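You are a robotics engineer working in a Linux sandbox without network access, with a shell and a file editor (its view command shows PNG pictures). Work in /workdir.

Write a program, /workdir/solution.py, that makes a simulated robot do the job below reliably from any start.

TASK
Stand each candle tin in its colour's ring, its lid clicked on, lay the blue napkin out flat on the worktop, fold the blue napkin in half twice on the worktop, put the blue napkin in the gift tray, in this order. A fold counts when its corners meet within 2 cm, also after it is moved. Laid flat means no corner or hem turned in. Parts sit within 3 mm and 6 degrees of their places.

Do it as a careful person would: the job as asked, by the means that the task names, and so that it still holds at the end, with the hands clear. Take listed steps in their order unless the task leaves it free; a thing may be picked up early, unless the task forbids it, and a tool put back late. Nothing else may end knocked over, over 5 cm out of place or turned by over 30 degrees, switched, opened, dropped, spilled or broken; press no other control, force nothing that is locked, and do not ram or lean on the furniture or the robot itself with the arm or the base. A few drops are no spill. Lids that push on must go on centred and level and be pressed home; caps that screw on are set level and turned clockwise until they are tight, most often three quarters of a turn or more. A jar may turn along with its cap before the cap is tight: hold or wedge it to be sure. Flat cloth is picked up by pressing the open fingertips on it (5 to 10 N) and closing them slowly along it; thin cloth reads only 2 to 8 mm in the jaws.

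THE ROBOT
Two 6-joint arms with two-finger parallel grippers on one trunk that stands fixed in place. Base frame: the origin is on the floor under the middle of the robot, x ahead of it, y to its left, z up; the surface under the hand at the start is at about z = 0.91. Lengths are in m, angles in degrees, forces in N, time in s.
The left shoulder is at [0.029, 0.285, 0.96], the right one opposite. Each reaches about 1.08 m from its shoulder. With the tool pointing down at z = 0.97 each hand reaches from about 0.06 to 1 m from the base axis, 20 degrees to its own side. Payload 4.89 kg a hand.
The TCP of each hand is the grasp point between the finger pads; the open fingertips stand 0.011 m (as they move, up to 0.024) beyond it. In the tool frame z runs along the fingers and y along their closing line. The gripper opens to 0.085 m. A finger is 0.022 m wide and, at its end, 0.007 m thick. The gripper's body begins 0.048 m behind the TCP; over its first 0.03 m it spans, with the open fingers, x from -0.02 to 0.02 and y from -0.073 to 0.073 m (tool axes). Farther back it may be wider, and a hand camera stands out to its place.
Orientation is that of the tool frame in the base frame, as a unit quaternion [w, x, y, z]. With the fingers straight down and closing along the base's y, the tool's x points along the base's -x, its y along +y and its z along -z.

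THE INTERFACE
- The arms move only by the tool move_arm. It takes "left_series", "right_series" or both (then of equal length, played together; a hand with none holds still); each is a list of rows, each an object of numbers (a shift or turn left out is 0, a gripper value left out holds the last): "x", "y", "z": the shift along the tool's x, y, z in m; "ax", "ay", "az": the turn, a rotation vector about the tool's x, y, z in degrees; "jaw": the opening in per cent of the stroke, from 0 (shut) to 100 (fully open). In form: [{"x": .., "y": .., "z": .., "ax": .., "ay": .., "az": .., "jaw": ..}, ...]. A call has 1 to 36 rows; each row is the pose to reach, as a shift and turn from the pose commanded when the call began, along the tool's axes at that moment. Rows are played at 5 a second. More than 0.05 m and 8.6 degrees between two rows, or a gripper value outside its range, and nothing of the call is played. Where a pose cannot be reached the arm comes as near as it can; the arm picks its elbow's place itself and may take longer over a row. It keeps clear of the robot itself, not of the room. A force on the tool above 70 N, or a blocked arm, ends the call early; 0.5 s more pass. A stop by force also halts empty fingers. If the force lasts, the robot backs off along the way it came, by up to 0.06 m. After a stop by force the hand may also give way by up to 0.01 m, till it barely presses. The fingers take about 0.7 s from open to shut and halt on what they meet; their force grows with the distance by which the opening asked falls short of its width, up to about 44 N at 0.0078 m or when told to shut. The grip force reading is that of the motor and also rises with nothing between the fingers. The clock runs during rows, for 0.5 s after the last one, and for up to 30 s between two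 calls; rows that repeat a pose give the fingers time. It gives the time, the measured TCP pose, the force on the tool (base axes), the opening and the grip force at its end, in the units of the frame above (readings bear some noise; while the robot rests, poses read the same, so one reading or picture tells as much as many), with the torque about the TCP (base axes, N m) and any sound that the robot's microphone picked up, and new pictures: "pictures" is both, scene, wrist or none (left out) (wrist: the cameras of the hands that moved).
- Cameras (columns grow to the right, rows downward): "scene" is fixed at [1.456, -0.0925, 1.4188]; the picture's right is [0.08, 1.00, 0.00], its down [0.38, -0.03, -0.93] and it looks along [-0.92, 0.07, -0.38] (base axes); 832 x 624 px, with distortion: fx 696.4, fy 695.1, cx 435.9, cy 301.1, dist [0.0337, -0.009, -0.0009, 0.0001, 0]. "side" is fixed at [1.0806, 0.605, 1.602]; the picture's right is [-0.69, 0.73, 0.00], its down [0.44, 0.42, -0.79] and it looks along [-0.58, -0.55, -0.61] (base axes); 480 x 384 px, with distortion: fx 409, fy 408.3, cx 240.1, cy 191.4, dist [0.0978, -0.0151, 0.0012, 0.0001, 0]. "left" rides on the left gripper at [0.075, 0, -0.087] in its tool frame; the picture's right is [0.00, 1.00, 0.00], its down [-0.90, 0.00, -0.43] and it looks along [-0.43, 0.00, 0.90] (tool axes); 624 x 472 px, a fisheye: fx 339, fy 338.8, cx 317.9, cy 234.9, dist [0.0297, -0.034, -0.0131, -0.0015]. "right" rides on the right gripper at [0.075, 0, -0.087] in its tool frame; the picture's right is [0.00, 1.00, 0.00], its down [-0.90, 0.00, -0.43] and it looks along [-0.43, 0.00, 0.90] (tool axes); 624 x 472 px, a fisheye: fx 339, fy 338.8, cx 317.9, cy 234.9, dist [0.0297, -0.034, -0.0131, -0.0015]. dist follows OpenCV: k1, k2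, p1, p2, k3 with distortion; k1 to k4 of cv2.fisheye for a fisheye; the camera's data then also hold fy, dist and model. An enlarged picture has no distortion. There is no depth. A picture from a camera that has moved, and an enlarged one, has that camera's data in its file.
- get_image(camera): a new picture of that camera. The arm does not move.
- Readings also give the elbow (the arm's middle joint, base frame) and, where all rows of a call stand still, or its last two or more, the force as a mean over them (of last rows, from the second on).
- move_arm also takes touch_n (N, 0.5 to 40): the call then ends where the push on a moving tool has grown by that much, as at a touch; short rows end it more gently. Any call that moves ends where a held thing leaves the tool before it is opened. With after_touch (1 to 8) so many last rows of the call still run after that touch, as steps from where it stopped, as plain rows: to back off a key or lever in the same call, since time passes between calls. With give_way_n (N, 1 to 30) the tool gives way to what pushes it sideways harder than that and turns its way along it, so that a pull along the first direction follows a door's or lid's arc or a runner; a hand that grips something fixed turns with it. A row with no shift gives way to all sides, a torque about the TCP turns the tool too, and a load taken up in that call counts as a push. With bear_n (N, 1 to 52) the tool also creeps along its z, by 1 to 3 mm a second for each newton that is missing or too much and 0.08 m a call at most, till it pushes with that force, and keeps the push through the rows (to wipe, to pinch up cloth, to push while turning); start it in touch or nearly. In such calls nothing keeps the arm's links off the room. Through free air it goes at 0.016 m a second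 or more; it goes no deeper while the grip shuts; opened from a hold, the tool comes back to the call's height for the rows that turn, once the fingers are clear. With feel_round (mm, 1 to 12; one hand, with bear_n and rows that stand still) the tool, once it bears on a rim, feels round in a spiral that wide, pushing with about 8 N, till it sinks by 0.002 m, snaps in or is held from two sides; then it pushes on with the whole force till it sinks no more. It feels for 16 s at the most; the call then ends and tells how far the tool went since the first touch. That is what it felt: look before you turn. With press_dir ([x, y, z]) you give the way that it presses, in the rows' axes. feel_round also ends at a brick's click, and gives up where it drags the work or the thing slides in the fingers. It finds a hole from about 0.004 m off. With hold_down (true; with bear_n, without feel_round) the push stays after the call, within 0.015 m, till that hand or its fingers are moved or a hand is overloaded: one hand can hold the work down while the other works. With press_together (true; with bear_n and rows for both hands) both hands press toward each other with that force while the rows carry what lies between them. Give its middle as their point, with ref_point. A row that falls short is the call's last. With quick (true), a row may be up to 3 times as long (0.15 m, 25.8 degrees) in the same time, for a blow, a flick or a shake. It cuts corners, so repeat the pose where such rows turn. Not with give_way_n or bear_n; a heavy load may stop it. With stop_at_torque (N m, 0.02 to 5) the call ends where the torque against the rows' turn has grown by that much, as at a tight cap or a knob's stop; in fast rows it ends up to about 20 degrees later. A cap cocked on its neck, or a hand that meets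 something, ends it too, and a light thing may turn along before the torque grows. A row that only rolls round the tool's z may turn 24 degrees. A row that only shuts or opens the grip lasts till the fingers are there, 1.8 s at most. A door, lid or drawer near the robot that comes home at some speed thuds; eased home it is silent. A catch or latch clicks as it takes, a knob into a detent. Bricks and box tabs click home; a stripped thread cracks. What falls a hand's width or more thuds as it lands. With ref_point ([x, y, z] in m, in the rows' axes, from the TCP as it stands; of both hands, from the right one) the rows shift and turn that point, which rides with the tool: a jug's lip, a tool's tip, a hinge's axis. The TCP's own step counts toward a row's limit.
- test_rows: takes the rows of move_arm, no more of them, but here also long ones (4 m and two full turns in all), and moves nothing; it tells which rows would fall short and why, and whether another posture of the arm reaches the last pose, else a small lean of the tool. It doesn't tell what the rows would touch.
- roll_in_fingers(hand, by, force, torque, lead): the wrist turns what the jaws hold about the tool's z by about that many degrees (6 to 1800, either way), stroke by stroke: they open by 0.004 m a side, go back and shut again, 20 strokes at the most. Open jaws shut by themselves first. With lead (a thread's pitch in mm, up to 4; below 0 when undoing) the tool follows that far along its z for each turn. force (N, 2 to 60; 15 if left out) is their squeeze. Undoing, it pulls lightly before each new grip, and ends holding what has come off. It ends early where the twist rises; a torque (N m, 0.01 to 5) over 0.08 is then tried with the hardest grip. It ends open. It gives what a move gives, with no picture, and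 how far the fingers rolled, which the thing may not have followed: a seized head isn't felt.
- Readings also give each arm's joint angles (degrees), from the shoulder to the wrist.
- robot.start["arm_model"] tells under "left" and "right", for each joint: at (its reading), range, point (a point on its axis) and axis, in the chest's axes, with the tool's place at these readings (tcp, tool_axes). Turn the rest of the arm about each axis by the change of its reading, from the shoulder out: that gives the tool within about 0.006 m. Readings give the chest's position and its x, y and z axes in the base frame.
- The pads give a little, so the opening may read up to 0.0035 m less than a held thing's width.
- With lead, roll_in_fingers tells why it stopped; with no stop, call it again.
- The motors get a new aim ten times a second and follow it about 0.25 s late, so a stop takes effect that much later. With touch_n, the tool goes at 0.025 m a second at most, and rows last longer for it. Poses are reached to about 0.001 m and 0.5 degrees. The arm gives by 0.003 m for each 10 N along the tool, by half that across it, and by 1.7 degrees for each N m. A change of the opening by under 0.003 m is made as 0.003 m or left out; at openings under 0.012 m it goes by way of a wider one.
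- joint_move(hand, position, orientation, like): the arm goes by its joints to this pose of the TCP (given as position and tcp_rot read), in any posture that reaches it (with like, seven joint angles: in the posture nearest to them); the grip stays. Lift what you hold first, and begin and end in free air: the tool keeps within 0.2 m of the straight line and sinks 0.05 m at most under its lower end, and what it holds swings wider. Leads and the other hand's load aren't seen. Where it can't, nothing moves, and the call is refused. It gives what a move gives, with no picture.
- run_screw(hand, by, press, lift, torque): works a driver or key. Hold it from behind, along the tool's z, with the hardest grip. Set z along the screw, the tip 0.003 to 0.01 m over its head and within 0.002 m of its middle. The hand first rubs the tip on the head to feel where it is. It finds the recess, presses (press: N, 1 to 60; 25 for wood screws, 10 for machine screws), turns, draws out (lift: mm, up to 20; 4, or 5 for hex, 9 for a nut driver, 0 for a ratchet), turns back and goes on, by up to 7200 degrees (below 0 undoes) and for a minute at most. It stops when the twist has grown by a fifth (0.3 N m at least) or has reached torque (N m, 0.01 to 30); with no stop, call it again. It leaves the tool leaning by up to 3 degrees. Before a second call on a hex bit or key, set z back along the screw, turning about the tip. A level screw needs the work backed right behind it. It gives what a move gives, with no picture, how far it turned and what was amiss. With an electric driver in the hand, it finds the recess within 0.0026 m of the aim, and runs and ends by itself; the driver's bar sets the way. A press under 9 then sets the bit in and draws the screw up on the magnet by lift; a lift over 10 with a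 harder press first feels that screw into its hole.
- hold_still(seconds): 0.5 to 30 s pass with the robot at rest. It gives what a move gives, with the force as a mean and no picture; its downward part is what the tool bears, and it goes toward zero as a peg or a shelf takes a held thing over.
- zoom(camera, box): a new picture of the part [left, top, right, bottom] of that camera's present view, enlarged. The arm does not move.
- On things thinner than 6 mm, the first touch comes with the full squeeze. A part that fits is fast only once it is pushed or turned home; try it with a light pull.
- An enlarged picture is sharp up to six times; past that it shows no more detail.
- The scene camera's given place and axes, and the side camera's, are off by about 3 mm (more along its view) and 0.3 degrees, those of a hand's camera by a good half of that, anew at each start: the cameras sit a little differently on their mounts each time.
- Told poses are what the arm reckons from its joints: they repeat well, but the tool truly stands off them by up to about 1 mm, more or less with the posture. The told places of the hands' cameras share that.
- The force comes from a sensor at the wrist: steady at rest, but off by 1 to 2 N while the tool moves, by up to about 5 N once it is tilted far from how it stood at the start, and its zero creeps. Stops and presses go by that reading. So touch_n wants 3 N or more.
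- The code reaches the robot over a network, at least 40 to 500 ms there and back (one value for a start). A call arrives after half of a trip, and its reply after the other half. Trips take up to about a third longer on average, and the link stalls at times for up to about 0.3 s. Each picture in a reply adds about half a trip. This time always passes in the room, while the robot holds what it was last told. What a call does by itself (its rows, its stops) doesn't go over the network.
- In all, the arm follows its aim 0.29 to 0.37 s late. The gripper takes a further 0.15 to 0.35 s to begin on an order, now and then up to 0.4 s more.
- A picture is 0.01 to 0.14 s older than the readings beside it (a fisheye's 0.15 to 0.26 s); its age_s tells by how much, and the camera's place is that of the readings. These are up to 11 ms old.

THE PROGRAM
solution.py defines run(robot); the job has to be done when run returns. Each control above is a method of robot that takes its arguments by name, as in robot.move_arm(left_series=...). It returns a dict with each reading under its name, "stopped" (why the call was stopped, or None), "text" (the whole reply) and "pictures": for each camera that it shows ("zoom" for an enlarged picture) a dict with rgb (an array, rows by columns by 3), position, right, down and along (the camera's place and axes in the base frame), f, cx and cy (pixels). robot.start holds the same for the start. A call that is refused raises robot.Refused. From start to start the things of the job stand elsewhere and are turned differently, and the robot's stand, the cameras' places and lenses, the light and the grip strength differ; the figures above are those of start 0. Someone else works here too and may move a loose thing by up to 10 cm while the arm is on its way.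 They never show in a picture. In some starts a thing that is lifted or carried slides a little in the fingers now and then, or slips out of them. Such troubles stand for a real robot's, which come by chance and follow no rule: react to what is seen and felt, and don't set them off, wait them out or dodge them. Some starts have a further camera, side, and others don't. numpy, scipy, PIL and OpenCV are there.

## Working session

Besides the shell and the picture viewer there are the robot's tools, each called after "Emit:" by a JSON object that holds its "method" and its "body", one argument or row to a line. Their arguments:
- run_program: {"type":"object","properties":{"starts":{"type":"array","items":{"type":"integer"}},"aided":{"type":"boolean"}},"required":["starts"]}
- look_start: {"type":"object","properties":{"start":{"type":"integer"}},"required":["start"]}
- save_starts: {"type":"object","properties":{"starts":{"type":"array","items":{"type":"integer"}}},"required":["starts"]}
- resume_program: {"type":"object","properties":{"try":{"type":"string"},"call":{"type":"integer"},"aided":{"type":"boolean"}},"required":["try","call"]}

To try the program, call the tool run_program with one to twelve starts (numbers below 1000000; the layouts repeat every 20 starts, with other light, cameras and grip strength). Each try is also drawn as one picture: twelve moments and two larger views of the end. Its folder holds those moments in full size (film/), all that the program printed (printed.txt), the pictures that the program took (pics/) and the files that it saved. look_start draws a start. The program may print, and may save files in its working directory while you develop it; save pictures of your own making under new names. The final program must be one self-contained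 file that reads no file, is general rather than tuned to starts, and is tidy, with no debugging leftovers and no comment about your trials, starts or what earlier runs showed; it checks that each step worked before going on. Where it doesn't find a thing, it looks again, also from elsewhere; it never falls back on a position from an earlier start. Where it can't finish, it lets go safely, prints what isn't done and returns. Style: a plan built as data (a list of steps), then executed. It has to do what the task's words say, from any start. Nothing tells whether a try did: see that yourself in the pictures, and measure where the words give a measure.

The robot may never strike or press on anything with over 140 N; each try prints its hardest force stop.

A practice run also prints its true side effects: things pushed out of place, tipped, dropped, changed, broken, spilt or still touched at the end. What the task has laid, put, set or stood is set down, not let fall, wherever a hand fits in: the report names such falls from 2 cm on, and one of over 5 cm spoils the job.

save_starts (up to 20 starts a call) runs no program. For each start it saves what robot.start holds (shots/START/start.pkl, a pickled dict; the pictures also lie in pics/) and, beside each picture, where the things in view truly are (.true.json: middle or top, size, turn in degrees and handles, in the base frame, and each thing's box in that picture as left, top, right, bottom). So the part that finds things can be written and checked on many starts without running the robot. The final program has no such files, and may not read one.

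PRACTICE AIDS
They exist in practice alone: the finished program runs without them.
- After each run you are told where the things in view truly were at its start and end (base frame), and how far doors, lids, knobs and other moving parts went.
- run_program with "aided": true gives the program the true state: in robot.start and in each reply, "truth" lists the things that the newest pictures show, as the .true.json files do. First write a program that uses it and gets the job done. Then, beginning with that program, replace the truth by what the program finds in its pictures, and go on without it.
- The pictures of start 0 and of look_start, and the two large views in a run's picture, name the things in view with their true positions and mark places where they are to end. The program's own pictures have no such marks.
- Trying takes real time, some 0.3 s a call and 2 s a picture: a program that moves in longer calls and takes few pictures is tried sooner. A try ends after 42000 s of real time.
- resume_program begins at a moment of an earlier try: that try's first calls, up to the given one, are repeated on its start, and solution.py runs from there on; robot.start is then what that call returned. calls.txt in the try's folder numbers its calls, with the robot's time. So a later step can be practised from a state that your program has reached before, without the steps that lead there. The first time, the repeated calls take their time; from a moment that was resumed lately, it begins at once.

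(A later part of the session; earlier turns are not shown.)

```bash
cd /workdir; cat src/a_head.py src/b_see.py src/c_find.py
```

```text
"""Pack the gift tray: tins into their rings, lids on, napkin flattened, folded twice and put in."""
import itertools
from collections import namedtuple

import cv2
import numpy as np
from scipy import ndimage, optimize
from scipy.spatial.transform import Rotation

TABLE = 0.91
HANDS = ('left', 'right')
SIDE = {'left': 1, 'right': -1}

# A round thing: its height, its outer radius, and its visible edges as (radius, depth under its top).
Shape = namedtuple('Shape', 'height radius edges')
TIN = Shape(0.034, 0.025, ((0.0241, 0.0), (0.0250, 0.0)))
LID = Shape(0.012, 0.028, ((0.0261, 0.0), (0.0275, 0.0013)))
RING = Shape(0.008, 0.030, ((0.0298, 0.0), (0.0272, 0.0), (0.0259, 0.008)))
COLOURS = {'teal': (-0.6, 0.0), 'orange': (0.2, -0.8), 'purple': (0.2, 0.6), 'pink': (0.2, 0.1)}  # as tints
NAPKIN = 0.29  # its side
STRIPE = 0.007  # width of its white stripes; one of them runs along an edge

# The gift tray, from the middle of its four rings.
SLOTS = np.array([[-0.048, -0.037], [-0.048, 0.037], [0.048, -0.037], [0.048, 0.037]])
NAPKIN_BED = np.array([0.0, -0.173])
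TRAY_HALF = 0.103
TRAY_FLOOR = TABLE + 0.005
RING_TOP = TRAY_FLOOR + RING.height
TIN_TOP = TRAY_FLOOR + TIN.height
LID_TOP = TIN_TOP + 0.002


class Trouble(Exception):
    """A step did not work out."""


class Rumpled(Trouble):
    """The napkin is out of shape and has to be laid flat again."""


def unit(v):
    v = np.asarray(v, float)
    return v / np.linalg.norm(v)


def apart(a, b):
    """Distance on the worktop."""
    return float(np.hypot(a[0] - b[0], a[1] - b[1]))


def at(xy, z):
    return np.array([xy[0], xy[1], z], float)


def heading(v):
    return float(np.degrees(np.arctan2(v[1], v[0])))


def turned(v, degrees):
    c, s = np.cos(np.radians(degrees)), np.sin(np.radians(degrees))
    return np.asarray(v, float) @ np.array([[c, s], [-s, c]])


# ---------------------------------------------------------------- pictures

def project(pic, points):
    """Pixel coordinates of base-frame points."""
    d = np.asarray(points, float) - pic['position']
    x, y, z = d @ pic['right'], d @ pic['down'], d @ pic['along']
    if pic.get('model') == 'fisheye':
        k, r = pic['dist'], np.maximum(np.hypot(x, y), 1e-9)
        t = np.minimum(np.arctan2(r, z), 1.25)
        scale = t * (1 + k[0] * t ** 2 + k[1] * t ** 4 + k[2] * t ** 6 + k[3] * t ** 8) / r
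    else:
        scale = 1 / np.maximum(z, 1e-6)
    return np.stack([pic['f'] * x * scale + pic['cx'], pic.get('fy', pic['f']) * y * scale + pic['cy']], -1)


def sample(pic, image, points):
    """Values of an image of this picture's size at a two-dimensional array of base-frame points."""
    uv = project(pic, points).astype(np.float32)
    return cv2.remap(image, uv[..., 0], uv[..., 1], cv2.INTER_LINEAR, borderMode=cv2.BORDER_REPLICATE)


class TopView:
    """A picture redrawn on a level plane; rows run along x and columns along y."""

    def __init__(self, pic, centre, half, z, step=0.001):
        self.step = step
        self.origin = np.asarray(centre[:2], float) - half
        n = np.round(2 * np.broadcast_to(half, 2) / step).astype(int) + 1
        self.xy = self.origin + step * np.stack(np.mgrid[:n[0], :n[1]], -1)
        points = np.dstack([self.xy, np.full(n, z)])
        self.rgb = sample(pic, pic['rgb'], points).astype(np.float32)
        uv = project(pic, points)
        size = np.array(pic['rgb'].shape[1::-1])
        self.seen = np.all((uv > 1) & (uv < size - 2), -1)

    def pixel(self, xy):
        return (np.asarray(xy, float) - self.origin) / self.step

    def value(self, image, xy):
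        return ndimage.map_coordinates(image, np.moveaxis(self.pixel(xy), -1, 0), order=1, mode='nearest')

    def roundness(self, radius):
        """For each pixel, how much of a circle of this radius about it lies along an edge (0 to 1)."""
        tone = cv2.GaussianBlur(np.log(self.rgb + 20), (0, 0), 0.001 / self.step)
        gx, gy = (g * (0.001 / self.step) for g in np.gradient(tone, axis=(0, 1)))
        xx, xy, yy = (gx * gx).sum(-1), (gx * gy).sum(-1), (gy * gy).sum(-1)
        weight = self.seen / (xx + yy + 0.025 ** 2)
        total = np.zeros(xx.shape, np.float32)
        angles = np.linspace(0, 2 * np.pi, 36, endpoint=False)
        for a in angles:
            along = ((xx - yy) * np.cos(2 * a) + 2 * xy * np.sin(2 * a)) * weight
            shift = np.float32([[1, 0, -radius * np.sin(a) / self.step], [0, 1, -radius * np.cos(a) / self.step]])
            total += cv2.warpAffine(along.astype(np.float32), shift, total.shape[::-1])
        return total / len(angles)

    def colours(self, xy, inner, outer):
        r = np.linalg.norm(self.xy - xy[:2], axis=-1)
        return self.rgb[(r >= inner) & (r <= outer)]


def fit_circle(pic, guess, shape, reach=0.007, depth=0.008, hinge=None):
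    """Fit a round thing near the guess. Gives the middle of its top (the height follows from its size),
    its tilt about the hinge axis in degrees, and how clearly it stands out (0 to 1)."""
    angles = np.linspace(0, 2 * np.pi, 72, endpoint=False)
    spokes = np.stack([np.cos(angles), np.sin(angles), 0 * angles], -1)
    rim = np.concatenate([spokes * r - [0, 0, drop] for r, drop in shape.edges])
    out = np.tile(spokes, (len(shape.edges), 1))
    ray = guess - pic['position']
    axes = np.array([[1, 0, 0], [0, 1, 0], ray / ray[2]])
    tone = np.log(pic['rgb'].astype(np.float32) + 20)

    def scorer(width):
        soft = cv2.GaussianBlur(tone, (0, 0), max(0.7 * width * pic['f'] / np.linalg.norm(ray), 0.5))

        def score(shifts, tilt=0.0):
            lean = Rotation.identity() if hinge is None else Rotation.from_rotvec(hinge * tilt, degrees=True)
            points = (guess + np.atleast_2d(shifts) @ axes)[:, None] + lean.apply(rim)
            jump = sample(pic, soft, points + out * width) - sample(pic, soft, points - out * width)
            jump = np.linalg.norm(jump, axis=-1)
            return (jump / (jump + 0.15)).mean(-1)
        return score

    def grid(side, high, step):
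        xy, z = np.arange(-side, side + 1e-9, step), np.arange(-high, high + 1e-9, 3 * step)
        return np.array(list(itertools.product(xy, xy, z)))

    coarse, fine = scorer(0.0007), scorer(0.00025)
    wide, close = grid(reach, depth, 0.0007), grid(0.001, 0.006, 0.00025)
    fits = []
    for tilt in (0,) if hinge is None else range(-12, 13, 3):
        shifts = wide[np.argmax(coarse(wide, tilt))] + close
        first = np.append(shifts[np.argmax(fine(shifts, tilt))] * 1000, tilt)
        simplex = first + np.vstack([np.zeros(4), np.diag([0.2, 0.2, 0.6, 1.0])])
        fits.append(optimize.minimize(lambda v: -fine(v[:3] / 1000, v[3])[0], first, method='Nelder-Mead',
                                      options=dict(initial_simplex=simplex, xatol=0.05, fatol=1e-4)))
    best = min(fits, key=lambda fit: fit.fun)
    shift, tilt = best.x[:3] / 1000, 0.0 if hinge is None else best.x[3]
    beside = np.median(fine(shift + 0.0035 * spokes[::6], tilt))
    return guess + shift @ axes, tilt, float(1 - beside / max(-best.fun, 1e-6))


# ---------------------------------------------------------------- finding things

def tint(pixels):
    """Log ratios red/green and blue/green: they do not depend on how bright the light is."""
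    r, g, b = np.median(pixels, 0) + 1
    return np.log([r / g, b / g])


def colour_of(shade):
    """Name of a tint; pink, grey and white are too alike to tell one by one and all count as pale."""
    red, blue = shade
    return 'teal' if red < -0.12 else 'purple' if blue > 0.18 else 'orange' if blue < -0.52 else 'pale'


def find_discs(pic, centre, half):
    """The tins and lids in view, each placed as it would be at the height of a tin and of a lid."""
    z = TABLE + (TIN.height + LID.height) / 2
    view = TopView(pic, centre, half, z)
    score = np.maximum(view.roundness(0.025), view.roundness(0.0265))
    grey = np.log(view.rgb.mean(-1) + 20)
    pattern = np.abs(cv2.GaussianBlur(grey, (0, 0), 1.5) - cv2.GaussianBlur(grey, (0, 0), 4))
    discs = []
    for i, j in sorted(np.argwhere((score > 0.5) & (score == ndimage.maximum_filter(score, 9))),
                       key=lambda ij: -score[tuple(ij)]):
        xy = view.xy[i, j]
        plain = np.median(pattern[np.linalg.norm(view.xy - xy, axis=-1) < 0.016]) < 0.02
        if plain and all(apart(xy, other.seen) > 0.04 for other in discs):
            discs.append(Disc(at(xy, z), pic['position'], tint(view.colours(xy, 0.005, 0.018)), score[i, j]))
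    return discs


class Disc(namedtuple('Disc', 'seen eye shade score')):
    """A round top along the line of sight from the eye through the point where it was seen."""

    def top(self, shape):
        ray = self.seen - self.eye
        return self.eye + ray * (TABLE + shape.height - self.eye[2]) / ray[2]


def find_slots(pic, centre, half, filled, turn):
    """Middle and turn of the pattern of four rings; filled tells which of them hold a tin."""
    views = [TopView(pic, centre, half, z) for z in (RING_TOP, TIN_TOP)]
    maps = [(views[0].roundness(0.030) + views[0].roundness(0.026)) / 2, views[1].roundness(0.026)]
    maps = [ndimage.maximum_filter(m, 3) for m in maps]
    xy, best = views[0].xy[::2, ::2], (0.0, None, None)
    for angle in turn + np.arange(-30, 31, 1.5):
        score = np.mean([views[0].value(maps[full], xy + slot) for full, slot in zip(filled, turned(SLOTS, angle))], 0)
        if score.max() > best[0]:
            best = (score.max(), xy.reshape(-1, 2)[score.argmax()], angle)
    return best[1:] if best[0] > 0.45 else None


def ring_colours(pic, places):
    """The colour of each ring, as the sharing out of the four colours that fits best."""
    shades = np.array([tint(TopView(pic, xy, 0.04, RING_TOP, 0.0005).colours(xy, 0.027, 0.0293)) for xy in places])
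    return max(itertools.permutations(COLOURS), key=lambda order: np.sum(shades * [COLOURS[c] for c in order]))


def find_edge(pic, beyond):
    """x of the worktop's front edge: the longest sharp line across, short of the given point."""
    view = TopView(pic, beyond - [0.05, 0], (0.07, 0.12), TABLE)
    tone = cv2.GaussianBlur(np.log(view.rgb + 20), (0, 0), 1)
    jump = np.median(np.linalg.norm(np.gradient(tone, axis=0), axis=-1) * view.seen, axis=1)
    lines = np.flatnonzero((jump > 0.5 * jump.max()) & (jump == ndimage.maximum_filter1d(jump, 7)))
    return view.xy[lines[-1], 0, 0]


def morphed(view, mask, operation, size):
    n = 2 * int(size / view.step / 2) + 1
    return cv2.morphologyEx(mask, operation, cv2.getStructuringElement(cv2.MORPH_ELLIPSE, (n, n)), borderValue=0)


def blue(view):
    """Mask of the napkin's blue in a top view, with the white stripes between filled in."""
    r, g, b = np.moveaxis(cv2.GaussianBlur(view.rgb, (0, 0), 0.001 / view.step), -1, 0)
    mask = (((b - r) / (b + r + 10) > 0.06) & (b > 1.02 * g) & (g > r) & view.seen).astype(np.uint8)
    patches, _ = ndimage.label(morphed(view, mask, cv2.MORPH_OPEN, 0.003))
    speck = np.bincount(patches.ravel())[patches] * view.step ** 2 < 0.008 ** 2
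    return morphed(view, ((patches > 0) & ~speck).astype(np.uint8), cv2.MORPH_CLOSE, 0.015)


def outline(view, mask):
    """Anticlockwise outline of the largest patch of the mask, or None if it is too small for the napkin."""
    contours, _ = cv2.findContours(mask, cv2.RETR_EXTERNAL, cv2.CHAIN_APPROX_NONE)
    largest = max(contours, key=cv2.contourArea, default=None)
    if largest is None or cv2.contourArea(largest) * view.step ** 2 < 0.006:
        return None
    points = view.xy[largest[:, 0, 1], largest[:, 0, 0]]
    return points if cv2.contourArea(points.astype(np.float32), True) > 0 else points[::-1]


def stripe_field(view, mask):
    """For each pixel the way that the stripes run nearby, as a complex number with twice their angle."""
    tone = cv2.GaussianBlur(np.log((view.rgb[..., 0] + 10) / (view.rgb[..., 2] + 10)), (0, 0), 0.001 / view.step)
    gx, gy = np.gradient(tone)
    inside = cv2.distanceTransform(mask, cv2.DIST_L2, 3) * view.step > 0.004
    across = (gx + 1j * gy) ** 2 * inside
    sigma = 0.008 / view.step
    return -ndimage.gaussian_filter(across, sigma) / (ndimage.gaussian_filter(np.abs(across), sigma) + 1e-12)


# A corner of the napkin, with the ways along its hem and into the cloth.
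Corner = namedtuple('Corner', 'xy along inward')


def find_hem(view, mask, facing):
    """The two ends of the longest stretch of the outline that the stripes run into.
    Of two such stretches, the one facing the given way is preferred."""
    points = outline(view, morphed(view, mask, cv2.MORPH_CLOSE, 0.06))
    arc = np.append(0, np.cumsum(np.linalg.norm(np.diff(points, axis=0), axis=1)))
    steps = np.arange(0, arc[-1], 0.002)
    line = np.interp(steps, arc, points @ [1, 1j])
    n, field = len(line), stripe_field(view, mask)

    def chord(back, on):
        way = np.roll(line, -on) - np.roll(line, back)
        return way / np.abs(way)

    def plane(z):
        return np.stack([z.real, z.imag], -1)

    inward = 1j * chord(3, 3)
    stripes = view.value(field, plane(line + 0.008 * inward))
    crossing = np.append(0, np.cumsum(np.tile((stripes * inward.conj() ** 2).real, 3))) * 0.002
    bend = np.minimum(np.angle(chord(0, 15) / chord(15, 0)), 1.7)
    first, length = np.mgrid[n:2 * n, 35:min(150, int(0.42 * n))]
    last = first + length
    beside = crossing[first] - crossing[first - 15] + crossing[last + 15] - crossing[last]
    score = crossing[last] - crossing[first] - beside + 0.03 * (bend[first % n] + bend[last % n]) + 0.0007 * length
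    score += 0.25 * (1j * (line[first % n] - line[last % n]) * complex(*facing).conjugate()).real
    corners = []
    for i, way in ((first.flat[score.argmax()] % n, 1), (last.flat[score.argmax()] % n, -1)):
        ahead, behind = chord(0, 12)[i], -chord(12, 0)[i]
        middle = ahead * np.exp(0.5j * (np.angle(behind / ahead) % (2 * np.pi)))
        near = line[np.arange(i - 6, i + 7) % n]
        tip = near[np.argmin((near / middle).real)]
        corners.append(Corner(*map(plane, (tip, middle * 1j ** (-way / 2), middle * 1j ** (way / 2)))))
    return corners


def sharp_corner(points, before, corner, after):
    """Where the two edges of the outline that run up to a corner would meet."""
    normals, offsets = [], []
    for neighbour in (before, after):
        way = unit(neighbour - corner + 1e-9)
        run, aside = (points - corner) @ way, (points - corner) @ turned(way, 90)
        edge = points[(run > 0.025) & (run < 0.08) & (np.abs(aside) < 0.025)]
        if len(edge) < 10:
            return corner
        normals.append(np.linalg.svd(edge - edge.mean(0))[2][1])
        offsets.append(normals[-1] @ edge.mean(0))
    meeting = np.linalg.lstsq(normals, offsets, rcond=None)[0]
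    return meeting if apart(meeting, corner) < 0.035 else corner


class Cloth:
    """The napkin as seen from above. Its corners are in the order near left, near right, far right, far left."""

    def __init__(self, view, mask, points):
        self.view, self.mask, self.points = view, mask, points
        box = cv2.boxPoints(cv2.minAreaRect(points.astype(np.float32) * 1000)) / 1000
        self.centre = box.mean(0).astype(float)
        self.turn = (heading(box[1] - box[0]) + 45) % 90 - 45
        signs = np.array([[-1, 1], [-1, -1], [1, -1], [1, 1]])
        rough = points[np.argmax(turned(points, -self.turn) @ signs.T, axis=0)]
        self.corners = np.array([sharp_corner(points, rough[k - 1], rough[k], rough[k - 3]) for k in range(4)])
        self.sides = np.linalg.norm(np.roll(self.corners, -1, axis=0) - self.corners, axis=1)
        self.area = cv2.contourArea(points.astype(np.float32))
        self.heart = view.xy.reshape(-1, 2)[cv2.distanceTransform(mask, cv2.DIST_L2, 3).argmax()]  # well within it
        self.blunt = max(apart(self.nearest(corner), corner) for corner in self.corners)
        quad = self.corners.astype(np.float32)
        self.bulge = max(abs(cv2.pointPolygonTest(quad, tuple(map(float, p)), True)) for p in points[::3])

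    def nearest(self, xy):
        """The point of the outline next to xy."""
        return self.points[np.argmin(np.linalg.norm(self.points - xy, axis=1))]

    def middle_of(self, side):
        """The middle of the side that runs from this corner to the next."""
        return self.nearest((self.corners[side] + self.corners[side - 3]) / 2)

    def whiteness(self, side):
        """How much less yellow a narrow band just outside this side is than the worktop farther out."""
        a, b = self.corners[side], self.corners[side - 3]
        out = turned(unit(b - a), -90)
        reach, along = (self.points - a) @ out, (self.points - a) @ unit(b - a) / apart(a, b)
        edge = self.points[(np.abs(reach) < 0.02) & (np.abs(along - 0.5) < 0.4)]
        tone = np.log((self.view.rgb[..., 2] + 10) / (self.view.rgb[..., 0] + 10))
        near, far = (np.median(self.view.value(tone, edge[:, None] + np.linspace(*band, 3)[:, None] * out))
                     for band in ((0.0045, 0.0065), (0.011, 0.015)))
        return near - far


def find_end(pic, guess):
    """The left corner and the turn of the end of the doubled napkin that lies near the guess, or None."""
    view = TopView(pic, guess + [0.01, 0], (0.04, 0.13), TABLE + 0.002)
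    mask = blue(view)
    if mask.sum() * view.step ** 2 < 0.003:
        return None
    turn = np.degrees(np.angle(-np.sum(stripe_field(view, mask) * mask))) / 2
    points = turned(view.xy[mask > 0], -turn)
    corner = np.percentile(points[:, 0], 1), np.percentile(points[:, 1], 99.5)
    return turned(corner, turn), turn
```

```bash
cd /workdir; cat src/d_arms.py src/e_bench.py
```

```text
# ---------------------------------------------------------------- arms and cameras

DOWN = Rotation.from_quat([0, 1, 0, 0])
STROKE = 0.085
STRAIGHT = 0.81  # the most that upper arm and forearm may span


def pose(xyz, yaw=0.0, lean=(0.0, 0.0)):
    """A tool pose: the TCP, the turn about the upright, and the lean about base x and y, in degrees."""
    return np.array([*xyz, yaw, *lean], float)


def attitude(p):
    return Rotation.from_rotvec([p[4], p[5], 0], degrees=True) * Rotation.from_euler('z', p[3], degrees=True) * DOWN


def posed(xyz, rotation, near):
    """The pose with this attitude, its turn about the upright taken next to near."""
    turn = rotation * DOWN.inv()
    yaw = np.degrees(2 * np.arctan2(*turn.as_quat()[2:]))
    lean = (turn * Rotation.from_euler('z', -yaw, degrees=True)).as_rotvec(degrees=True)
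    return pose(xyz, (yaw - near + 180) % 360 - 180 + near, lean[:2])


def shifted(p, x=0.0, y=0.0, z=0.0):
    return p + [x, y, z, 0, 0, 0]


def raised(p, z):
    return shifted(p, z=z - p[2])


def fingertips(width):
    """How far the fingertips stand beyond the TCP at this opening."""
    return 0.011 + 0.057 * (np.sqrt(1 - (width / 0.114 - 0.087) ** 2) - 0.755)


def span(hand, p):
    """Distance from the shoulder joint to the wrist joint at this pose."""
    along = attitude(p).apply([0, 0, 1.0])
    wrist = p[:3] - 0.242 * along - [0.06, 0.42 * SIDE[hand], 0.96]
    swing = np.arctan2(wrist[1], wrist[0]) + SIDE[hand] * np.arcsin(0.134 / np.hypot(wrist[0], wrist[1]))
    ahead, across = np.array([[np.cos(swing), np.sin(swing), 0], [-np.sin(swing), np.cos(swing), 0]])
    wrist = wrist - 0.1 * unit(np.cross(along, across))
    return np.hypot(wrist @ ahead, wrist[2])


def reaches(hand, *poses, spare=0.0):
    return all(span(hand, p) < STRAIGHT - spare for p in poses)


def by_tips(tips, width, yaw, lean=(0.0, 0.0), splay=0.0):
    """The pose that has the point midway between the fingertips at tips.
    Splay tilts the hand toward its camera and leaves the pads in their planes."""
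    p = posed(tips, attitude(pose(tips, yaw, lean)) * Rotation.from_euler('y', -splay, degrees=True), yaw)
    return shifted(p, *-attitude(p).apply([0, 0, fingertips(width)]))


def within_reach(hand, p):
    """The pose, leaning away from the shoulder as far as it has to for the arm to get there."""
    outward = unit(p[:2] - [0.06, 0.42 * SIDE[hand]])
    leaning = (p + [0, 0, 0, 0, outward[1] * lean, -outward[0] * lean] for lean in range(0, 46, 3))
    return next((q for q in leaning if reaches(hand, q)), p)


class Arms:
    """Moves the arms through poses in the base frame and keeps track of the poses last commanded."""

    def __init__(self, robot):
        self.robot = robot
        self.state = dict(robot.start)
        self.aim = {hand: pose((0, 0, 0)) for hand in HANDS}
        self.aim = {hand: self.measured(hand) for hand in HANDS}

    def measured(self, hand):
        w, x, y, z = self.state[hand + '_tcp_rot']
        return posed(self.state[hand + '_position'], Rotation.from_quat([x, y, z, w]), self.aim[hand][3])

    def width(self, hand):
        return self.state[hand + '_width']

    def force(self, hand):
        return np.array(self.state[hand + '_contact_force'], float)

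    def _play(self, paths, options):
        """One call of move_arm; paths gives each hand's (pose, opening) for every row."""
        series = {}
        for hand, path in paths.items():
            back = attitude(self.aim[hand]).inv()
            series[hand + '_series'] = rows = []
            for p, width in path:
                values = [*back.apply(p[:3] - self.aim[hand][:3]), *(back * attitude(p)).as_rotvec(degrees=True)]
                rows.append(dict(zip(('x', 'y', 'z', 'ax', 'ay', 'az'), map(float, values))))
                if width is not None:
                    rows[-1]['jaw'] = float(np.clip(100 * width / STROKE, 0, 100))
        reply = self.robot.move_arm(**series, **options)
        self.state.update(reply)
        for hand, path in paths.items():
            now, meant = self.measured(hand), path[-1][0]
            if 'feel_round' not in options:
                turn, give = attitude(now), [0.00015, 0.00015, 0.00045 if 'bear_n' in options else 0.0003]
                now[:3] -= turn.apply(turn.inv().apply(self.force(hand)) * give)
            if reply['stopped'] or 'bear_n' in options or np.linalg.norm((now - meant)[:3]) > 0.004:
                self.aim[hand] = now
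            elif not np.allclose(meant, self.aim[hand]):
                self.aim[hand] = (now + meant) / 2
        return reply

    def short(self, goals):
        return any(np.linalg.norm((self.aim[hand] - goal)[:3]) > 0.01 for hand, goal in goals.items())

    def play(self, paths, **options):
        """Plays the rows in as few calls as may be, and gives the last reply."""
        count, first = max(map(len, paths.values())), 0
        paths = {hand: path + path[-1:] * (count - len(path)) for hand, path in paths.items()}
        while True:
            last = min(first + 36, count)
            while any(np.abs(p - self.aim[hand])[3:].sum() > 170 for hand in paths for p, _ in paths[hand][first:last]):
                last -= 1
            reply = self._play({hand: path[first:last] for hand, path in paths.items()}, options)
            if reply['stopped'] or last == count or self.short({h: path[last - 1][0] for h, path in paths.items()}):
                return reply
            first = last

    def move(self, goals, step=0.045, width=None, rest=0, **options):
        """Takes each hand of goals through its pose or list of poses, in step with the other."""
        goals = {hand: np.atleast_2d(way) for hand, way in goals.items()}
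        now = {hand: self.aim[hand] for hand in goals}
        paths = {hand: [] for hand in goals}
        for leg in range(max(map(len, goals.values()))):
            moves = {hand: way[min(leg, len(way) - 1)] - now[hand] for hand, way in goals.items()}
            rows = int(max(max(np.linalg.norm(m[:3]) / step, (abs(m[3]) + np.hypot(*m[4:])) / 8)
                           for m in moves.values())) + 1
            for hand, m in moves.items():
                paths[hand] += [(now[hand] + m * (row + 1) / rows, width) for row in range(rows)]
                now[hand] = now[hand] + m
        return self.play({hand: path + path[-1:] * rest for hand, path in paths.items()}, **options)

    def go(self, goals, **options):
        """A move that nothing should stop."""
        reply = self.move(goals, **options)
        if reply['stopped']:
            raise Trouble(reply['stopped'].split(';')[0])
        if self.short({hand: np.atleast_2d(way)[-1] for hand, way in goals.items()}):
            raise Trouble('the arm did not get there')
        return reply

    def grip(self, hands, width, rows=3):
        return self.play({hand: [(self.aim[hand], width)] * rows for hand in hands})

    def bear(self, hand, force, rows=4, **options):
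        return self.play({hand: [(self.aim[hand], None)] * rows}, bear_n=force, **options)


class Eyes:
    """The hand cameras. Their pictures are given with the camera's place as calibrated."""

    def __init__(self, robot, arms):
        self.robot, self.arms = robot, arms
        self.error = {hand: np.zeros(3) for hand in HANDS}
        self.mount, self.sight, self.lens = {}, {}, {}
        for hand in HANDS:
            pic, p = self._as_arrays(robot.start['pictures'][hand]), arms.measured(hand)
            back = attitude(p).inv()
            self.mount[hand] = back.apply(pic['position'] - p[:3])
            self.sight[hand] = back.apply(unit(pic['along'] - 0.28 * pic['down']))  # middle of the view above the fingers
            self.lens[hand] = dict(pic, **{axis: back.apply(pic[axis]) for axis in ('right', 'down', 'along')})

    @staticmethod
    def _as_arrays(pic):
        return dict(pic, **{key: np.array(pic[key], float) for key in ('position', 'right', 'down', 'along')})

    def _corrected(self, hand, pic):
        pic = self._as_arrays(pic)
        pic['position'] += attitude(self.arms.measured(hand)).apply(self.error[hand])
        return pic

    def picture(self, hand):
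        return self._corrected(hand, self.robot.get_image(camera=hand)['pictures'][hand])

    def close_up(self, hand, point, half=0.045):
        """An enlarged picture of what lies within half of the point."""
        p, lens = self.arms.measured(hand), self.lens[hand]
        local = attitude(p).inv().apply(point - p[:3])
        size = np.array(lens['rgb'].shape[1::-1])
        r = min(half * lens['f'] / np.linalg.norm(local - self.mount[hand]), size[1] / 2 - 1)
        middle = np.clip(project(dict(lens, position=self.mount[hand]), local), r, size - r)
        box = [int(v) for v in (*(middle - r), *(middle + r))]
        return self._corrected(hand, self.robot.zoom(camera=hand, box=box)['pictures']['zoom'])

    def over(self, hand, xy, z, yaw):
        """The pose at TCP height z that has the camera straight over xy."""
        return pose(at(xy - attitude(pose((0, 0, 0), yaw)).apply(self.mount[hand])[:2], z), yaw)

    def viewpoint(self, hand, xy, height):
        """A pose within reach from which the camera, this high over the worktop, has xy in the middle of its view."""
        outward = unit(np.asarray(xy) - [0.06, 0.42 * SIDE[hand]])
        for lean in range(0, 50, 5):
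            p = pose((0, 0, 0), 0, (outward[1] * lean, -outward[0] * lean))
            ray = attitude(p).apply(self.sight[hand])
            p[:3] = at(xy, TABLE) + ray * height / ray[2] - attitude(p).apply(self.mount[hand])
            if reaches(hand, p, spare=0.01):
                break
        return p


# ---------------------------------------------------------------- the bench

SAFE = 1.03  # TCP height at which empty fingers pass over everything in the work area


class Bench:
    """The robot, and what is known about the things on the worktop."""

    def __init__(self, robot):
        self.arms = Arms(robot)
        self.eyes = Eyes(robot, self.arms)
        self.tray, self.tray_turn = None, 0.0
        self.middle = None  # of the free part of the worktop, across
        self.edge = None  # x of the worktop's front edge
        self.ring_colours = ()
        self.filled = [False] * len(SLOTS)
        self.discs = []
        self.napkin = np.zeros((0, 2))
        self.cloth = None
        self.white_far = True  # whether the white edge is at the far end of the doubled napkin
        self.misses = 0  # pinches in a row that did not take the hem
        self.hem_faces = (0, 0)  # the way that the napkin's loose hem was left, if known

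    def slots(self):
        return self.tray + turned(SLOTS, self.tray_turn)

    def travel(self, hand, goal, **options):
        """Takes an empty hand to the goal over the top of things, the other hand out of its way."""
        other = HANDS[hand == 'left']
        ways = {hand: goal}
        if SIDE[other] * (self.arms.aim[other][1] - goal[1]) < 0.4:
            y = SIDE[other] * max(SIDE[other] * goal[1] + 0.42, 0.35)
            ways[other] = pose((0.5, np.clip(y, -0.7, 0.7), 1.15))
        rising = {h: within_reach(h, raised(self.arms.aim[h], SAFE)) for h in ways if self.arms.aim[h][2] < SAFE - 0.025}
        if rising:
            self.arms.go(rising)
        self.arms.go(ways, rest=1, **options)

    def look_down(self, hand, xy, height):
        self.travel(hand, self.eyes.viewpoint(hand, xy, height), width=STROKE)
        return self.eyes.picture(hand)

    def survey_tray(self):
        """Finds the tray's rings, looking from further places if need be."""
        first = np.array([0.6, 0.45]) if self.tray is None else self.tray
        for offset in ((0, 0), (0, -0.2), (0.12, 0.15), (-0.12, 0)):
            pic = self.look_down('left', first + offset, 0.42)
            found = find_slots(pic, first + offset, 0.26, self.filled, self.tray_turn)
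            if found:
                self.tray, self.tray_turn = found
                return pic
        raise Trouble('the gift tray is not to be seen')

    def survey_discs(self, wanted):
        """Finds the loose tins and lids, from one place after another till wanted(discs) picks one."""
        x, y = self.edge + 0.17, self.middle
        places = (('right', (x, y - 0.3)), ('left', (x, y + 0.2)), ('right', (x + 0.08, y - 0.1)),
                  ('right', (x, y - 0.5)), ('left', self.tray))
        self.discs = []
        for hand, xy in places:
            pic = self.look_down(hand, xy, 0.43)
            for disc in find_discs(pic, xy, (0.25, 0.36)):
                spot = disc.top(TIN)
                in_place = any(full and apart(spot, slot) < 0.02 for full, slot in zip(self.filled, self.slots()))
                on_bench = self.edge < spot[0] < self.edge + 0.42 and y - 0.7 < spot[1] < self.tray[1] + 0.1
                empty_ring = any(apart(disc.top(LID), slot) < 0.008 for slot in self.slots())
                known = any(apart(spot, other.top(TIN)) < 0.035 for other in self.discs)
                if on_bench and not (in_place or empty_ring or known):
                    self.discs.append(disc)
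            view = TopView(pic, (x, y), 0.3, TABLE + 0.015, 0.002)
            cloth = outline(view, blue(view))
            if cloth is not None and abs(cloth[:, 1].mean() - xy[1]) < 0.4:
                self.napkin = cloth[::3]
            disc = wanted(self.discs)
            if disc:
                return disc
        raise Trouble('it is not to be seen')

    def room(self, points):
        """Free distance on the worktop round each point, up to the nearest tin, lid, napkin or tray."""
        points = np.atleast_2d(points)[:, :2]
        local = np.abs(turned(points - self.tray, -self.tray_turn) - [0, -0.097])
        gaps = [np.linalg.norm(np.maximum(local - [TRAY_HALF, 0.176], 0), axis=1)]
        gaps += [np.linalg.norm(points - disc.seen[:2], axis=1) - LID.radius for disc in self.discs]
        if len(self.napkin):
            hull = cv2.convexHull(self.napkin.astype(np.float32))
            gaps.append([-cv2.pointPolygonTest(hull, tuple(map(float, p)), True) for p in points])
        return np.min(gaps, axis=0)

    def measure(self, hand, guess, shape, **options):
        """Top of the round thing near the guess, or None if there is none."""
        top, _, clarity = fit_circle(self.eyes.close_up(hand, guess), guess, shape, **options)
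        return top if clarity > 0.4 else None

    def calibrate(self, hand, top, shape, yaws):
        """Finds the error in the camera's stated place from two opposite views of one round thing."""
        seen, turns = [], []
        for yaw in yaws:
            self.travel(hand, self.eyes.over(hand, top[:2], SAFE, yaw))
            seen.append(self.measure(hand, top, shape, reach=0.014, depth=0.012))
            turns.append(attitude(self.arms.measured(hand)).as_matrix()[:2, :2])
            if seen[-1] is None:
                raise Trouble('the thing to calibrate on has gone')
        error = np.append(np.linalg.solve(turns[0] - turns[1], (seen[1] - seen[0])[:2]), np.mean(seen, 0)[2] - top[2])
        if np.linalg.norm(error) > 0.012:
            raise Trouble('the two views disagree')
        self.eyes.error[hand] += error


def get_bearings(bench):
    """Finds the tray, the colours of its rings and the worktop's edge, and calibrates the left camera."""
    bench.survey_tray()
    bench.calibrate('left', at(bench.slots()[0], RING_TOP), RING, (-90, 90))
    pic = bench.look_down('left', bench.tray, 0.24)
    found = find_slots(pic, bench.tray, 0.09, bench.filled, bench.tray_turn)
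    if not found:
        raise Trouble('the gift tray has moved')
    bench.tray, bench.tray_turn = found
    tops = [fit_circle(pic, at(xy, RING_TOP), RING, depth=0.002)[0] for xy in bench.slots()]
    bench.ring_colours = ring_colours(pic, [top[:2] for top in tops])
    bench.middle = bench.tray[1] - 0.47
    beyond = np.array([bench.tray[0] - TRAY_HALF, bench.middle + 0.05])
    bench.edge = find_edge(bench.look_down('left', beyond + [0.06, 0], 0.4), beyond)


def calibrate_right(bench):
    def turns(disc):
        return [bench.eyes.over('right', disc.top(TIN)[:2], SAFE, yaw) for yaw in (-90, 90)]

    def tin_within_reach(discs):
        return min((d for d in discs if colour_of(d.shade) != 'pale'), default=None,
                   key=lambda d: max(span('right', p) for p in turns(d)))

    bench.calibrate('right', bench.survey_discs(tin_within_reach).top(TIN), TIN, (-90, 90))
```

```bash
cd /workdir; cat src/f_tins.py src/z_run.py dev/hook.py dev/naponly.py dev/naprec.py
```

```text
# ---------------------------------------------------------------- tins and lids

GRIP_DEPTH = {TIN: 0.018, LID: 0.010}  # how far the fingertips reach down the side


def grip_height(shape, top_z):
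    return top_z - GRIP_DEPTH[shape] + fingertips(2 * shape.radius)


def grip_yaw(bench, hand, xy):
    """The turn of the hand that leaves the fingers most room beside a thing at xy."""
    usual = 90 if hand == 'left' else 0
    yaws = usual + np.arange(-130, 41, 10) if hand == 'left' else np.arange(-90, 91, 10)
    corners = np.array([[x, y] for x in (-0.011, 0.011) for y in (-0.046, 0.046)])
    return max(yaws, key=lambda yaw: min(bench.room(xy[:2] + turned(corners, yaw)).min(), 0.012) - abs(yaw - usual) / 1e5)


def holds(arms, hand, shape):
    return abs(arms.width(hand) - 2 * shape.radius + 0.001) < 0.0028


def pick(bench, hand, guess, shape):
    """Grips the round thing whose top is near the guess, and gives the height of the TCP over its underside."""
    arms, opening = bench.arms, 2 * shape.radius + 0.016
    yaw = grip_yaw(bench, hand, guess)
    bench.travel(hand, pose(at(guess, SAFE), yaw), width=opening)
    top = bench.measure(hand, guess, shape, reach=0.012, depth=0.014)
    if top is None or top[2] < TABLE + shape.height - 0.005:
        raise Trouble('it is not where it was seen')
    goal = pose(at(top, grip_height(shape, top[2])), yaw)
    arms.go({hand: [raised(goal, SAFE - 0.015), raised(goal, max(top[2], TABLE + TIN.height) + 0.024)]})
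    arms.move({hand: goal}, step=0.01, touch_n=5)
    if arms.measured(hand)[2] > goal[2] + 0.004:
        raise Trouble('the fingers met something on the way down')
    arms.grip([hand], 2 * shape.radius - 0.01, rows=4)
    if not holds(arms, hand, shape):
        raise Trouble('the fingers did not close on it')
    return arms.measured(hand)[2] - top[2] + shape.height


def carry(bench, hand, shape, hang, goal):
    """Takes the held thing, whose underside hangs so far under the TCP, to the goal, as low as is safe."""
    arms = bench.arms
    start = arms.aim[hand]
    line = np.linspace(start[:2], goal[:2], 30)
    over_napkin = any(np.linalg.norm(line - p, axis=1).min() < 0.06 for p in bench.napkin)
    z = max(TABLE + (0.075 if over_napkin else 0.055) + hang, goal[2])
    arms.go({hand: [raised(start, z), raised(goal, z), goal]}, rest=1)
    if not holds(arms, hand, shape):
        raise Trouble('it slipped out of the fingers')


def let_go(arms, hand, shape):
    arms.grip([hand], 2 * shape.radius + 0.012)
    arms.go({hand: raised(arms.aim[hand], SAFE)})


def set_down(bench, hand, shape, hang, xy):
    goal = pose(at(xy, TABLE + hang), grip_yaw(bench, hand, xy))
    carry(bench, hand, shape, hang, shifted(goal, z=0.014))
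    bench.arms.move({hand: shifted(goal, z=-0.008)}, step=0.005, touch_n=3)
    let_go(bench.arms, hand, shape)


def meeting_place(bench):
    """A free spot on the worktop that both hands reach, as far toward the tray as may be."""
    spots = np.array([(x, y) for x in np.arange(bench.edge + 0.06, bench.edge + 0.36, 0.015)
                      for y in np.arange(bench.middle - 0.3, bench.middle + 0.25, 0.015)
                      if (y > bench.middle - 0.17 or x < bench.edge + 0.2)
                      and all(reaches(hand, pose((x, y, SAFE)), spare=0.02) for hand in HANDS)])
    return spots[np.argmax(np.minimum(bench.room(spots), 0.065) + 0.02 * spots[:, 1] - 0.01 * spots[:, 0])]


def fetch(bench, shape, wanted):
    """Gets the loose thing that wanted(discs) picks into the left hand, by way of the right hand if need be."""
    disc = wanted(bench.discs) or bench.survey_discs(wanted)
    bench.discs = [other for other in bench.discs if other is not disc]
    top = disc.top(shape)
    if not reaches('left', pose(at(top, SAFE)), spare=0.015):
        hang = pick(bench, 'right', top, shape)
        top = at(meeting_place(bench), TABLE + shape.height)
        set_down(bench, 'right', shape, hang, top)
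    return pick(bench, 'left', top, shape)


def seat(bench, shape, hang, slot, host, host_top, seated_top):
    """Lowers the thing in the left hand into or onto its host in the tray, till its top is at seated_top."""
    arms, yaw = bench.arms, 90 + bench.tray_turn
    view = bench.eyes.over('left', bench.slots()[slot], LID_TOP + 0.014 + hang, yaw)
    carry(bench, 'left', shape, hang, view)
    for _ in range(3):
        target = bench.measure('left', at(bench.slots()[slot], host_top), host, reach=0.012, depth=0.004)
        if target is None:
            break
        bench.tray = bench.tray + (target[:2] - bench.slots()[slot])
        now = arms.measured('left')
        hinge = attitude(now).apply([0, 1, 0])
        guess = now[:3] + [0, 0, shape.height - hang]
        top, tilt, clarity = fit_circle(bench.eyes.close_up('left', guess), guess, shape, depth=0.012, hinge=hinge)
        if clarity < 0.38:
            break
        goal = pose((0, 0, 0), yaw, -tilt * hinge[:2])
        goal[:3] = at(target, seated_top) - (attitude(goal) * attitude(now).inv()).apply(top - now[:3])
        above = shifted(goal, z=host_top + shape.height - seated_top + 0.004)
        arms.go({'left': [raised(above, view[2]), above]}, step=0.03, rest=1)
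        miss = above - arms.measured('left')
        end = shifted(arms.aim['left'] + miss, z=goal[2] - above[2] - 0.004)
        arms.move({'left': [arms.aim['left'] + miss, end]}, step=0.003, touch_n=4)
        LOG('touch', np.round(miss[:3], 4), round(tilt, 1), np.round(arms.measured('left') - goal, 4))
        if arms.measured('left')[2] > goal[2] + 0.005:
            arms.bear('left', 8, feel_round=3)
            LOG('felt', np.round(arms.measured('left') - goal, 4))
        if arms.measured('left')[2] < goal[2] + 0.005:
            return
        arms.go({'left': [raised(arms.aim['left'], view[2]), view]}, rest=1)
    set_down(bench, 'left', shape, hang, meeting_place(bench))
    bench.survey_tray()
    raise Trouble('it did not go into its place')


def look_at_slot(bench, slot, shape, z):
    xy = bench.slots()[slot]
    bench.travel('left', bench.eyes.over('left', xy, SAFE, 90 + bench.tray_turn))
    return bench.measure('left', at(xy, z), shape, depth=0.014)


def stand_tin(bench, colour):
    def wanted(discs):
        if colour != 'pink':
            return next((d for d in discs if colour_of(d.shade) == colour), None)
        pinkness = {d.shade @ [1, 0.6]: d for d in discs if colour_of(d.shade) == 'pale'}
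        return pinkness[max(pinkness)] if pinkness and (len(pinkness) > 4 or max(pinkness) > 0.08) else None

    slot = bench.ring_colours.index(colour)
    hang = fetch(bench, TIN, wanted)
    seat(bench, TIN, hang, slot, RING, RING_TOP, TIN_TOP)
    let_go(bench.arms, 'left', TIN)
    top = look_at_slot(bench, slot, TIN, TIN_TOP)
    LOG('stands', None if top is None else np.round(top - at(bench.slots()[slot], TIN_TOP), 4))
    if top is None or abs(top[2] - TIN_TOP) > 0.004 or apart(top, bench.slots()[slot]) > 0.005:
        raise Trouble('the tin does not stand in its ring')
    bench.filled[slot] = True


def close_tin(bench, colour):
    arms, slot = bench.arms, bench.ring_colours.index(colour)
    hang = fetch(bench, LID, lambda discs: max(discs, key=lambda d: d.seen[1], default=None))
    seat(bench, LID, hang, slot, TIN, TIN_TOP, LID_TOP)
    reply = arms.bear('left', 15)
    LOG('lid15', np.round(arms.measured('left'), 4))
    let_go(arms, 'left', LID)
    top = look_at_slot(bench, slot, LID, LID_TOP)
    LOG('lid on', None if top is None else np.round(top - at(bench.slots()[slot], LID_TOP), 4))
    if top is None:
        raise Trouble('the lid is not on the tin')
    press = pose(at(top, top[2] + fingertips(0) + 0.003), 90 + bench.tray_turn)
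    arms.go({'left': [raised(press, SAFE - 0.02), press]}, width=0.0, rest=1)
    for force in (10, 25, 40, 52):
        reply = arms.bear('left', force)
        LOG('press', force, np.round(arms.measured('left')[2] - fingertips(0), 4), arms.force('left'))
    arms.go({'left': raised(arms.aim['left'], SAFE)}, width=0.06)
    top = look_at_slot(bench, slot, LID, LID_TOP)
    LOG('lid end', None if top is None else np.round(top - at(bench.slots()[slot], LID_TOP), 4))



# ---------------------------------------------------------------- the plan

Step = namedtuple('Step', 'outcome action arguments tries')
LAY_FLAT = Step('the napkin laid out flat', lay_flat, (), 12)
PLAN = [
    Step('the gift tray found', get_bearings, (), 3),
    Step('the right camera calibrated', calibrate_right, (), 3),
    *(Step(f'the {colour} tin stood in its ring', stand_tin, (colour,), 5) for colour in COLOURS),
    *(Step(f'the lid clicked onto the {colour} tin', close_tin, (colour,), 5) for colour in COLOURS),
    LAY_FLAT,
    Step('the napkin folded once', fold_once, (), 9),
    Step('the napkin folded twice', fold_again, (), 7),
    Step('the napkin put in the tray', put_in_tray, (), 7),
]


def recover(bench):
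    """Lets go of whatever is held, lifts the hands clear and forgets where the loose things were."""
    arms = bench.arms
    holding = [hand for hand in HANDS if holds_cloth(arms, hand)]
    if any(arms.aim[hand][2] > TABLE + 0.05 for hand in holding):
        lay_down(bench, holding)
    for hand in HANDS:
        arms.grip([hand], min(arms.width(hand) + 0.02, STROKE))
    for hand in HANDS:
        if arms.aim[hand][2] < SAFE - 0.025:
            arms.move({hand: within_reach(hand, raised(arms.aim[hand], SAFE))})
    bench.discs, bench.cloth = [], None


def run(robot):
    bench, number, tried = Bench(robot), 0, [0] * len(PLAN)
    while number < len(PLAN) and tried[number] < PLAN[number].tries:
        step = PLAN[number]
        tried[number] += 1
        try:
            step.action(bench, *step.arguments)
            print('done:', step.outcome)
            number += 1
        except Trouble as trouble:
            print(f'trouble with "{step.outcome}": {trouble}')
            recover(bench)
            if isinstance(trouble, Rumpled):
                number = PLAN.index(LAY_FLAT)
    for step in PLAN[number:]:
        print('NOT DONE:', step.outcome)

# ---- dev harness
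import time as _time, pickle as _pickle
_T0=_time.time(); _B=[None]; _N=[0]
def LOG(*a):
    open('log.txt','a').write(' '.join(str(x) for x in ('%.0f'%_B[0].arms.state['t'],)+a)+'\n')
_print=print
def print(*a):
    LOG(*a); 
    if a[0]!='done:': _print('%.0f'%_B[0].arms.state['t'],*a)
_init=Bench.__init__
def _i(s,r): _B[0]=s; _init(s,r)
_TRUTH=[None]
Bench.__init__=_i
_play=Arms._play
def _p(s,paths,options):
    r=_play(s,paths,options)
    extra=[l for l in r['text'].split('\n') if not l.startswith(('left','right','t:','chest')) and 'as much as was asked' not in l and l.strip()]
    if extra: LOG('  TEXT',list(paths),{k:v for k,v in options.items()},' | '.join(extra)[:260])
    for h,p in paths.items():
        d=s.measured(h)-p[-1][0]
        if not r['stopped'] and 'bear_n' not in options and np.linalg.norm(d[:3])>0.004: LOG('  SHORT',h,np.round(p[-1][0],3),np.round(d,3),s.force(h))
    return r
Arms._play=_p
_corr=Eyes._corrected
def _c(s,hand,pic):
    pic=_corr(s,hand,pic); _N[0]+=1
    _pickle.dump({k:v for k,v in pic.items() if k!='rgb'}|dict(hand=hand,t=s.arms.state['t'],png=cv2.imencode('.png',pic['rgb'])[1]),open('q%03d.pkl'%_N[0],'wb')); return pic
Eyes._corrected=_c
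_fit=fit_circle
def fit_circle(pic,guess,shape,**k):
    r=_fit(pic,guess,shape,**k); LOG('  fit q%d'%_N[0],{TIN:'tin',LID:'lid',RING:'ring'}[shape],np.round(r[0],4),np.round((r[0]-guess)*1000,1),round(r[1],1),round(r[2],2)); return r
_fd=find_discs
def find_discs(*a):
    D=_fd(*a); LOG('  discs q%d'%_N[0],' '.join('%s(%.2f,%.2f)%.2f[%.2f,%.2f]'%(colour_of(d.shade),*d.seen[:2],d.score,*d.shade) for d in D)); return D
_run=run
def run(robot):
    _run(robot); b=_B[0]; LOG('cal',b.eyes.error,'edge',b.edge,'tray',b.tray,b.tray_turn,'real',round(_time.time()-_T0))

def _pic(s,hand):
    r=s.robot.get_image(camera=hand); n=[t for t in r.get('truth',[]) if t['name']=='blue napkin']; _TRUTH[0]=n[0] if n else None
    return s._corrected(hand,r['pictures'][hand])
Eyes.picture=_pic
def LOGCLOTH(c):
    N=_TRUTH[0]; step=[f.function for f in __import__('inspect').stack(0) if f.function in ('lay_flat','fold_once','fold_again','put_in_tray')]
    LOG('CLOTH q%d'%_N[0],step[:1],'sides',np.round(c.sides*1000).astype(int),'bulge %.0f area %.3f turn %.0f blunt %.0f'%(c.bulge*1000,c.area/NAPKIN**2,c.turn,c.blunt*1000),np.round(c.corners*1000).astype(int).tolist())
    if N:
        C=np.array(N['own_corners']); D=np.linalg.norm(C[:,None]-C[None],axis=-1)
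        LOG('  TRUE',np.round(C*1000).astype(int).tolist(),'open',N['lies_open'],'top',N['top_z'],'d',np.round(np.sort(D[np.triu_indices(4,1)])*1000).astype(int))
    im=np.ascontiguousarray(c.view.rgb[::-1,::-1,::-1].astype(np.uint8)); px=lambda p: tuple(int(a) for a in (len(im)-1-c.view.pixel(p))[::-1])
    for k in c.corners: cv2.circle(im,px(k),2,(0,0,255),-1)
    for k in (N['own_corners'] if N else []): cv2.circle(im,px(k[:2]),2,(0,255,0),-1)
    cv2.imwrite('c%03d_%s.jpg'%(_N[0],step[0] if step else ''),im[100:-100,100:-100] if len(im)>500 else im)
def SNAP(name,point,half=0.2):
    robot=_B[0].arms.robot; W,H=832,624; p=_SCENE
    d=point-p['position']; uv=np.array([p['f']*(d@p['right'])/(d@p['along'])+p['cx'],p['f']*(d@p['down'])/(d@p['along'])+p['cy']]); r=half*p['f']/np.linalg.norm(d)
    u=np.clip(uv[0],r,W-r); v=np.clip(uv[1],r,H-r)
    cv2.imwrite('s%03d_%s.jpg'%(_N[0],name),robot.zoom(camera='scene',box=[int(a) for a in (u-r,v-r,u+r,v+r)])['pictures']['zoom']['rgb'][:,:,::-1])
def WRIST(name,h):
    cv2.imwrite('w%03d_%s.jpg'%(_N[0],name),(255*(_B[0].arms.robot.get_image(camera=h)['pictures'][h]['rgb'][60:420,130:500,::-1]/255.)**0.7).astype(np.uint8))
_run2=run
def run(robot):
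    global _SCENE
    _SCENE=Eyes._as_arrays((robot.start['pictures'].get('scene') or robot.get_image(camera='scene')['pictures']['scene']))
    _run2(robot)
V={}
def FAIL(what,b):
    if V.get('fail')==what:
        V['fail']='done'
        if what=='drop': b.arms.grip(['right'],.03); b.arms.grip(['right'],0,rows=4)
        else: raise Rumpled('forced')

LAY_FLAT=LAY_FLAT._replace(tries=3)
PLAN=PLAN[:2]+[LAY_FLAT]+[s._replace(tries=2) for s in PLAN[-3:]]
_rec=recover
def recover(b):
    _rec(b)
    if isinstance(__import__('sys').exc_info()[1],Rumpled): PLAN[:]=[s._replace(tries=0) for s in PLAN]; globals()['LAY_FLAT']=PLAN[2]

KEYS={0:(.613,.075),1:(.651,.013),2:(.568,-.054),3:(.674,.08),4:(.761,.003),5:(.721,-.024),6:(.716,-.011),7:(.624,.022),8:(.727,.007),9:(.621,-.003),10:(.56,.049),11:(.518,-.104),12:(.707,-.093),13:(.601,-.052),14:(.594,-.102),15:(.684,-.038),16:(.621,.135),17:(.576,.012),18:(.61,.111),19:(.697,-.095)}
_run3=run
def run(robot):
    c=np.array([t for t in robot.start['truth'] if t['name']=='blue napkin'][0]['centre'][:2]); k=min(KEYS,key=lambda k:np.linalg.norm(c-KEYS[k]))
    V.update(off={0:0,2:0,8:0,3:.02,5:.02,9:.02,11:.02}.get(k,.035)); _run3(robot); LOG(V)

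LAY_FLAT=LAY_FLAT._replace(tries=6)
_f1=fold_once
def fold_once(b):
    if V.get('fail')=='done': PLAN[:]=[s._replace(tries=0) for s in PLAN]; return
    _f1(b)
PLAN=PLAN[:2]+[LAY_FLAT]+[s._replace(tries=3) for s in PLAN[-3:]]; PLAN[3]=PLAN[3]._replace(action=fold_once)
KEYS={0:(.613,.075),1:(.651,.013),2:(.568,-.054),3:(.674,.08),4:(.761,.003),5:(.721,-.024),6:(.716,-.011),7:(.624,.022),8:(.727,.007),9:(.621,-.003),10:(.56,.049),11:(.518,-.104),12:(.707,-.093),13:(.601,-.052),14:(.594,-.102),15:(.684,-.038),16:(.621,.135),17:(.576,.012),18:(.61,.111),19:(.697,-.095)}
_run3=run
def run(robot):
    c=np.array([t for t in robot.start['truth'] if t['name']=='blue napkin'][0]['centre'][:2]); k=min(KEYS,key=lambda k:np.linalg.norm(c-KEYS[k]))
    V.update({0:dict(over=-.015),2:dict(over=.013),3:dict(over=-.012),5:dict(fail='drop'),7:dict(fail='f1'),8:dict(fail='f2'),9:dict(fail='drop'),11:dict(fail='f1'),19:dict(fail='tray'),13:dict(fail='f2')}.get(k,{})); LOG0=dict(V); _run3(robot); LOG(LOG0)
```

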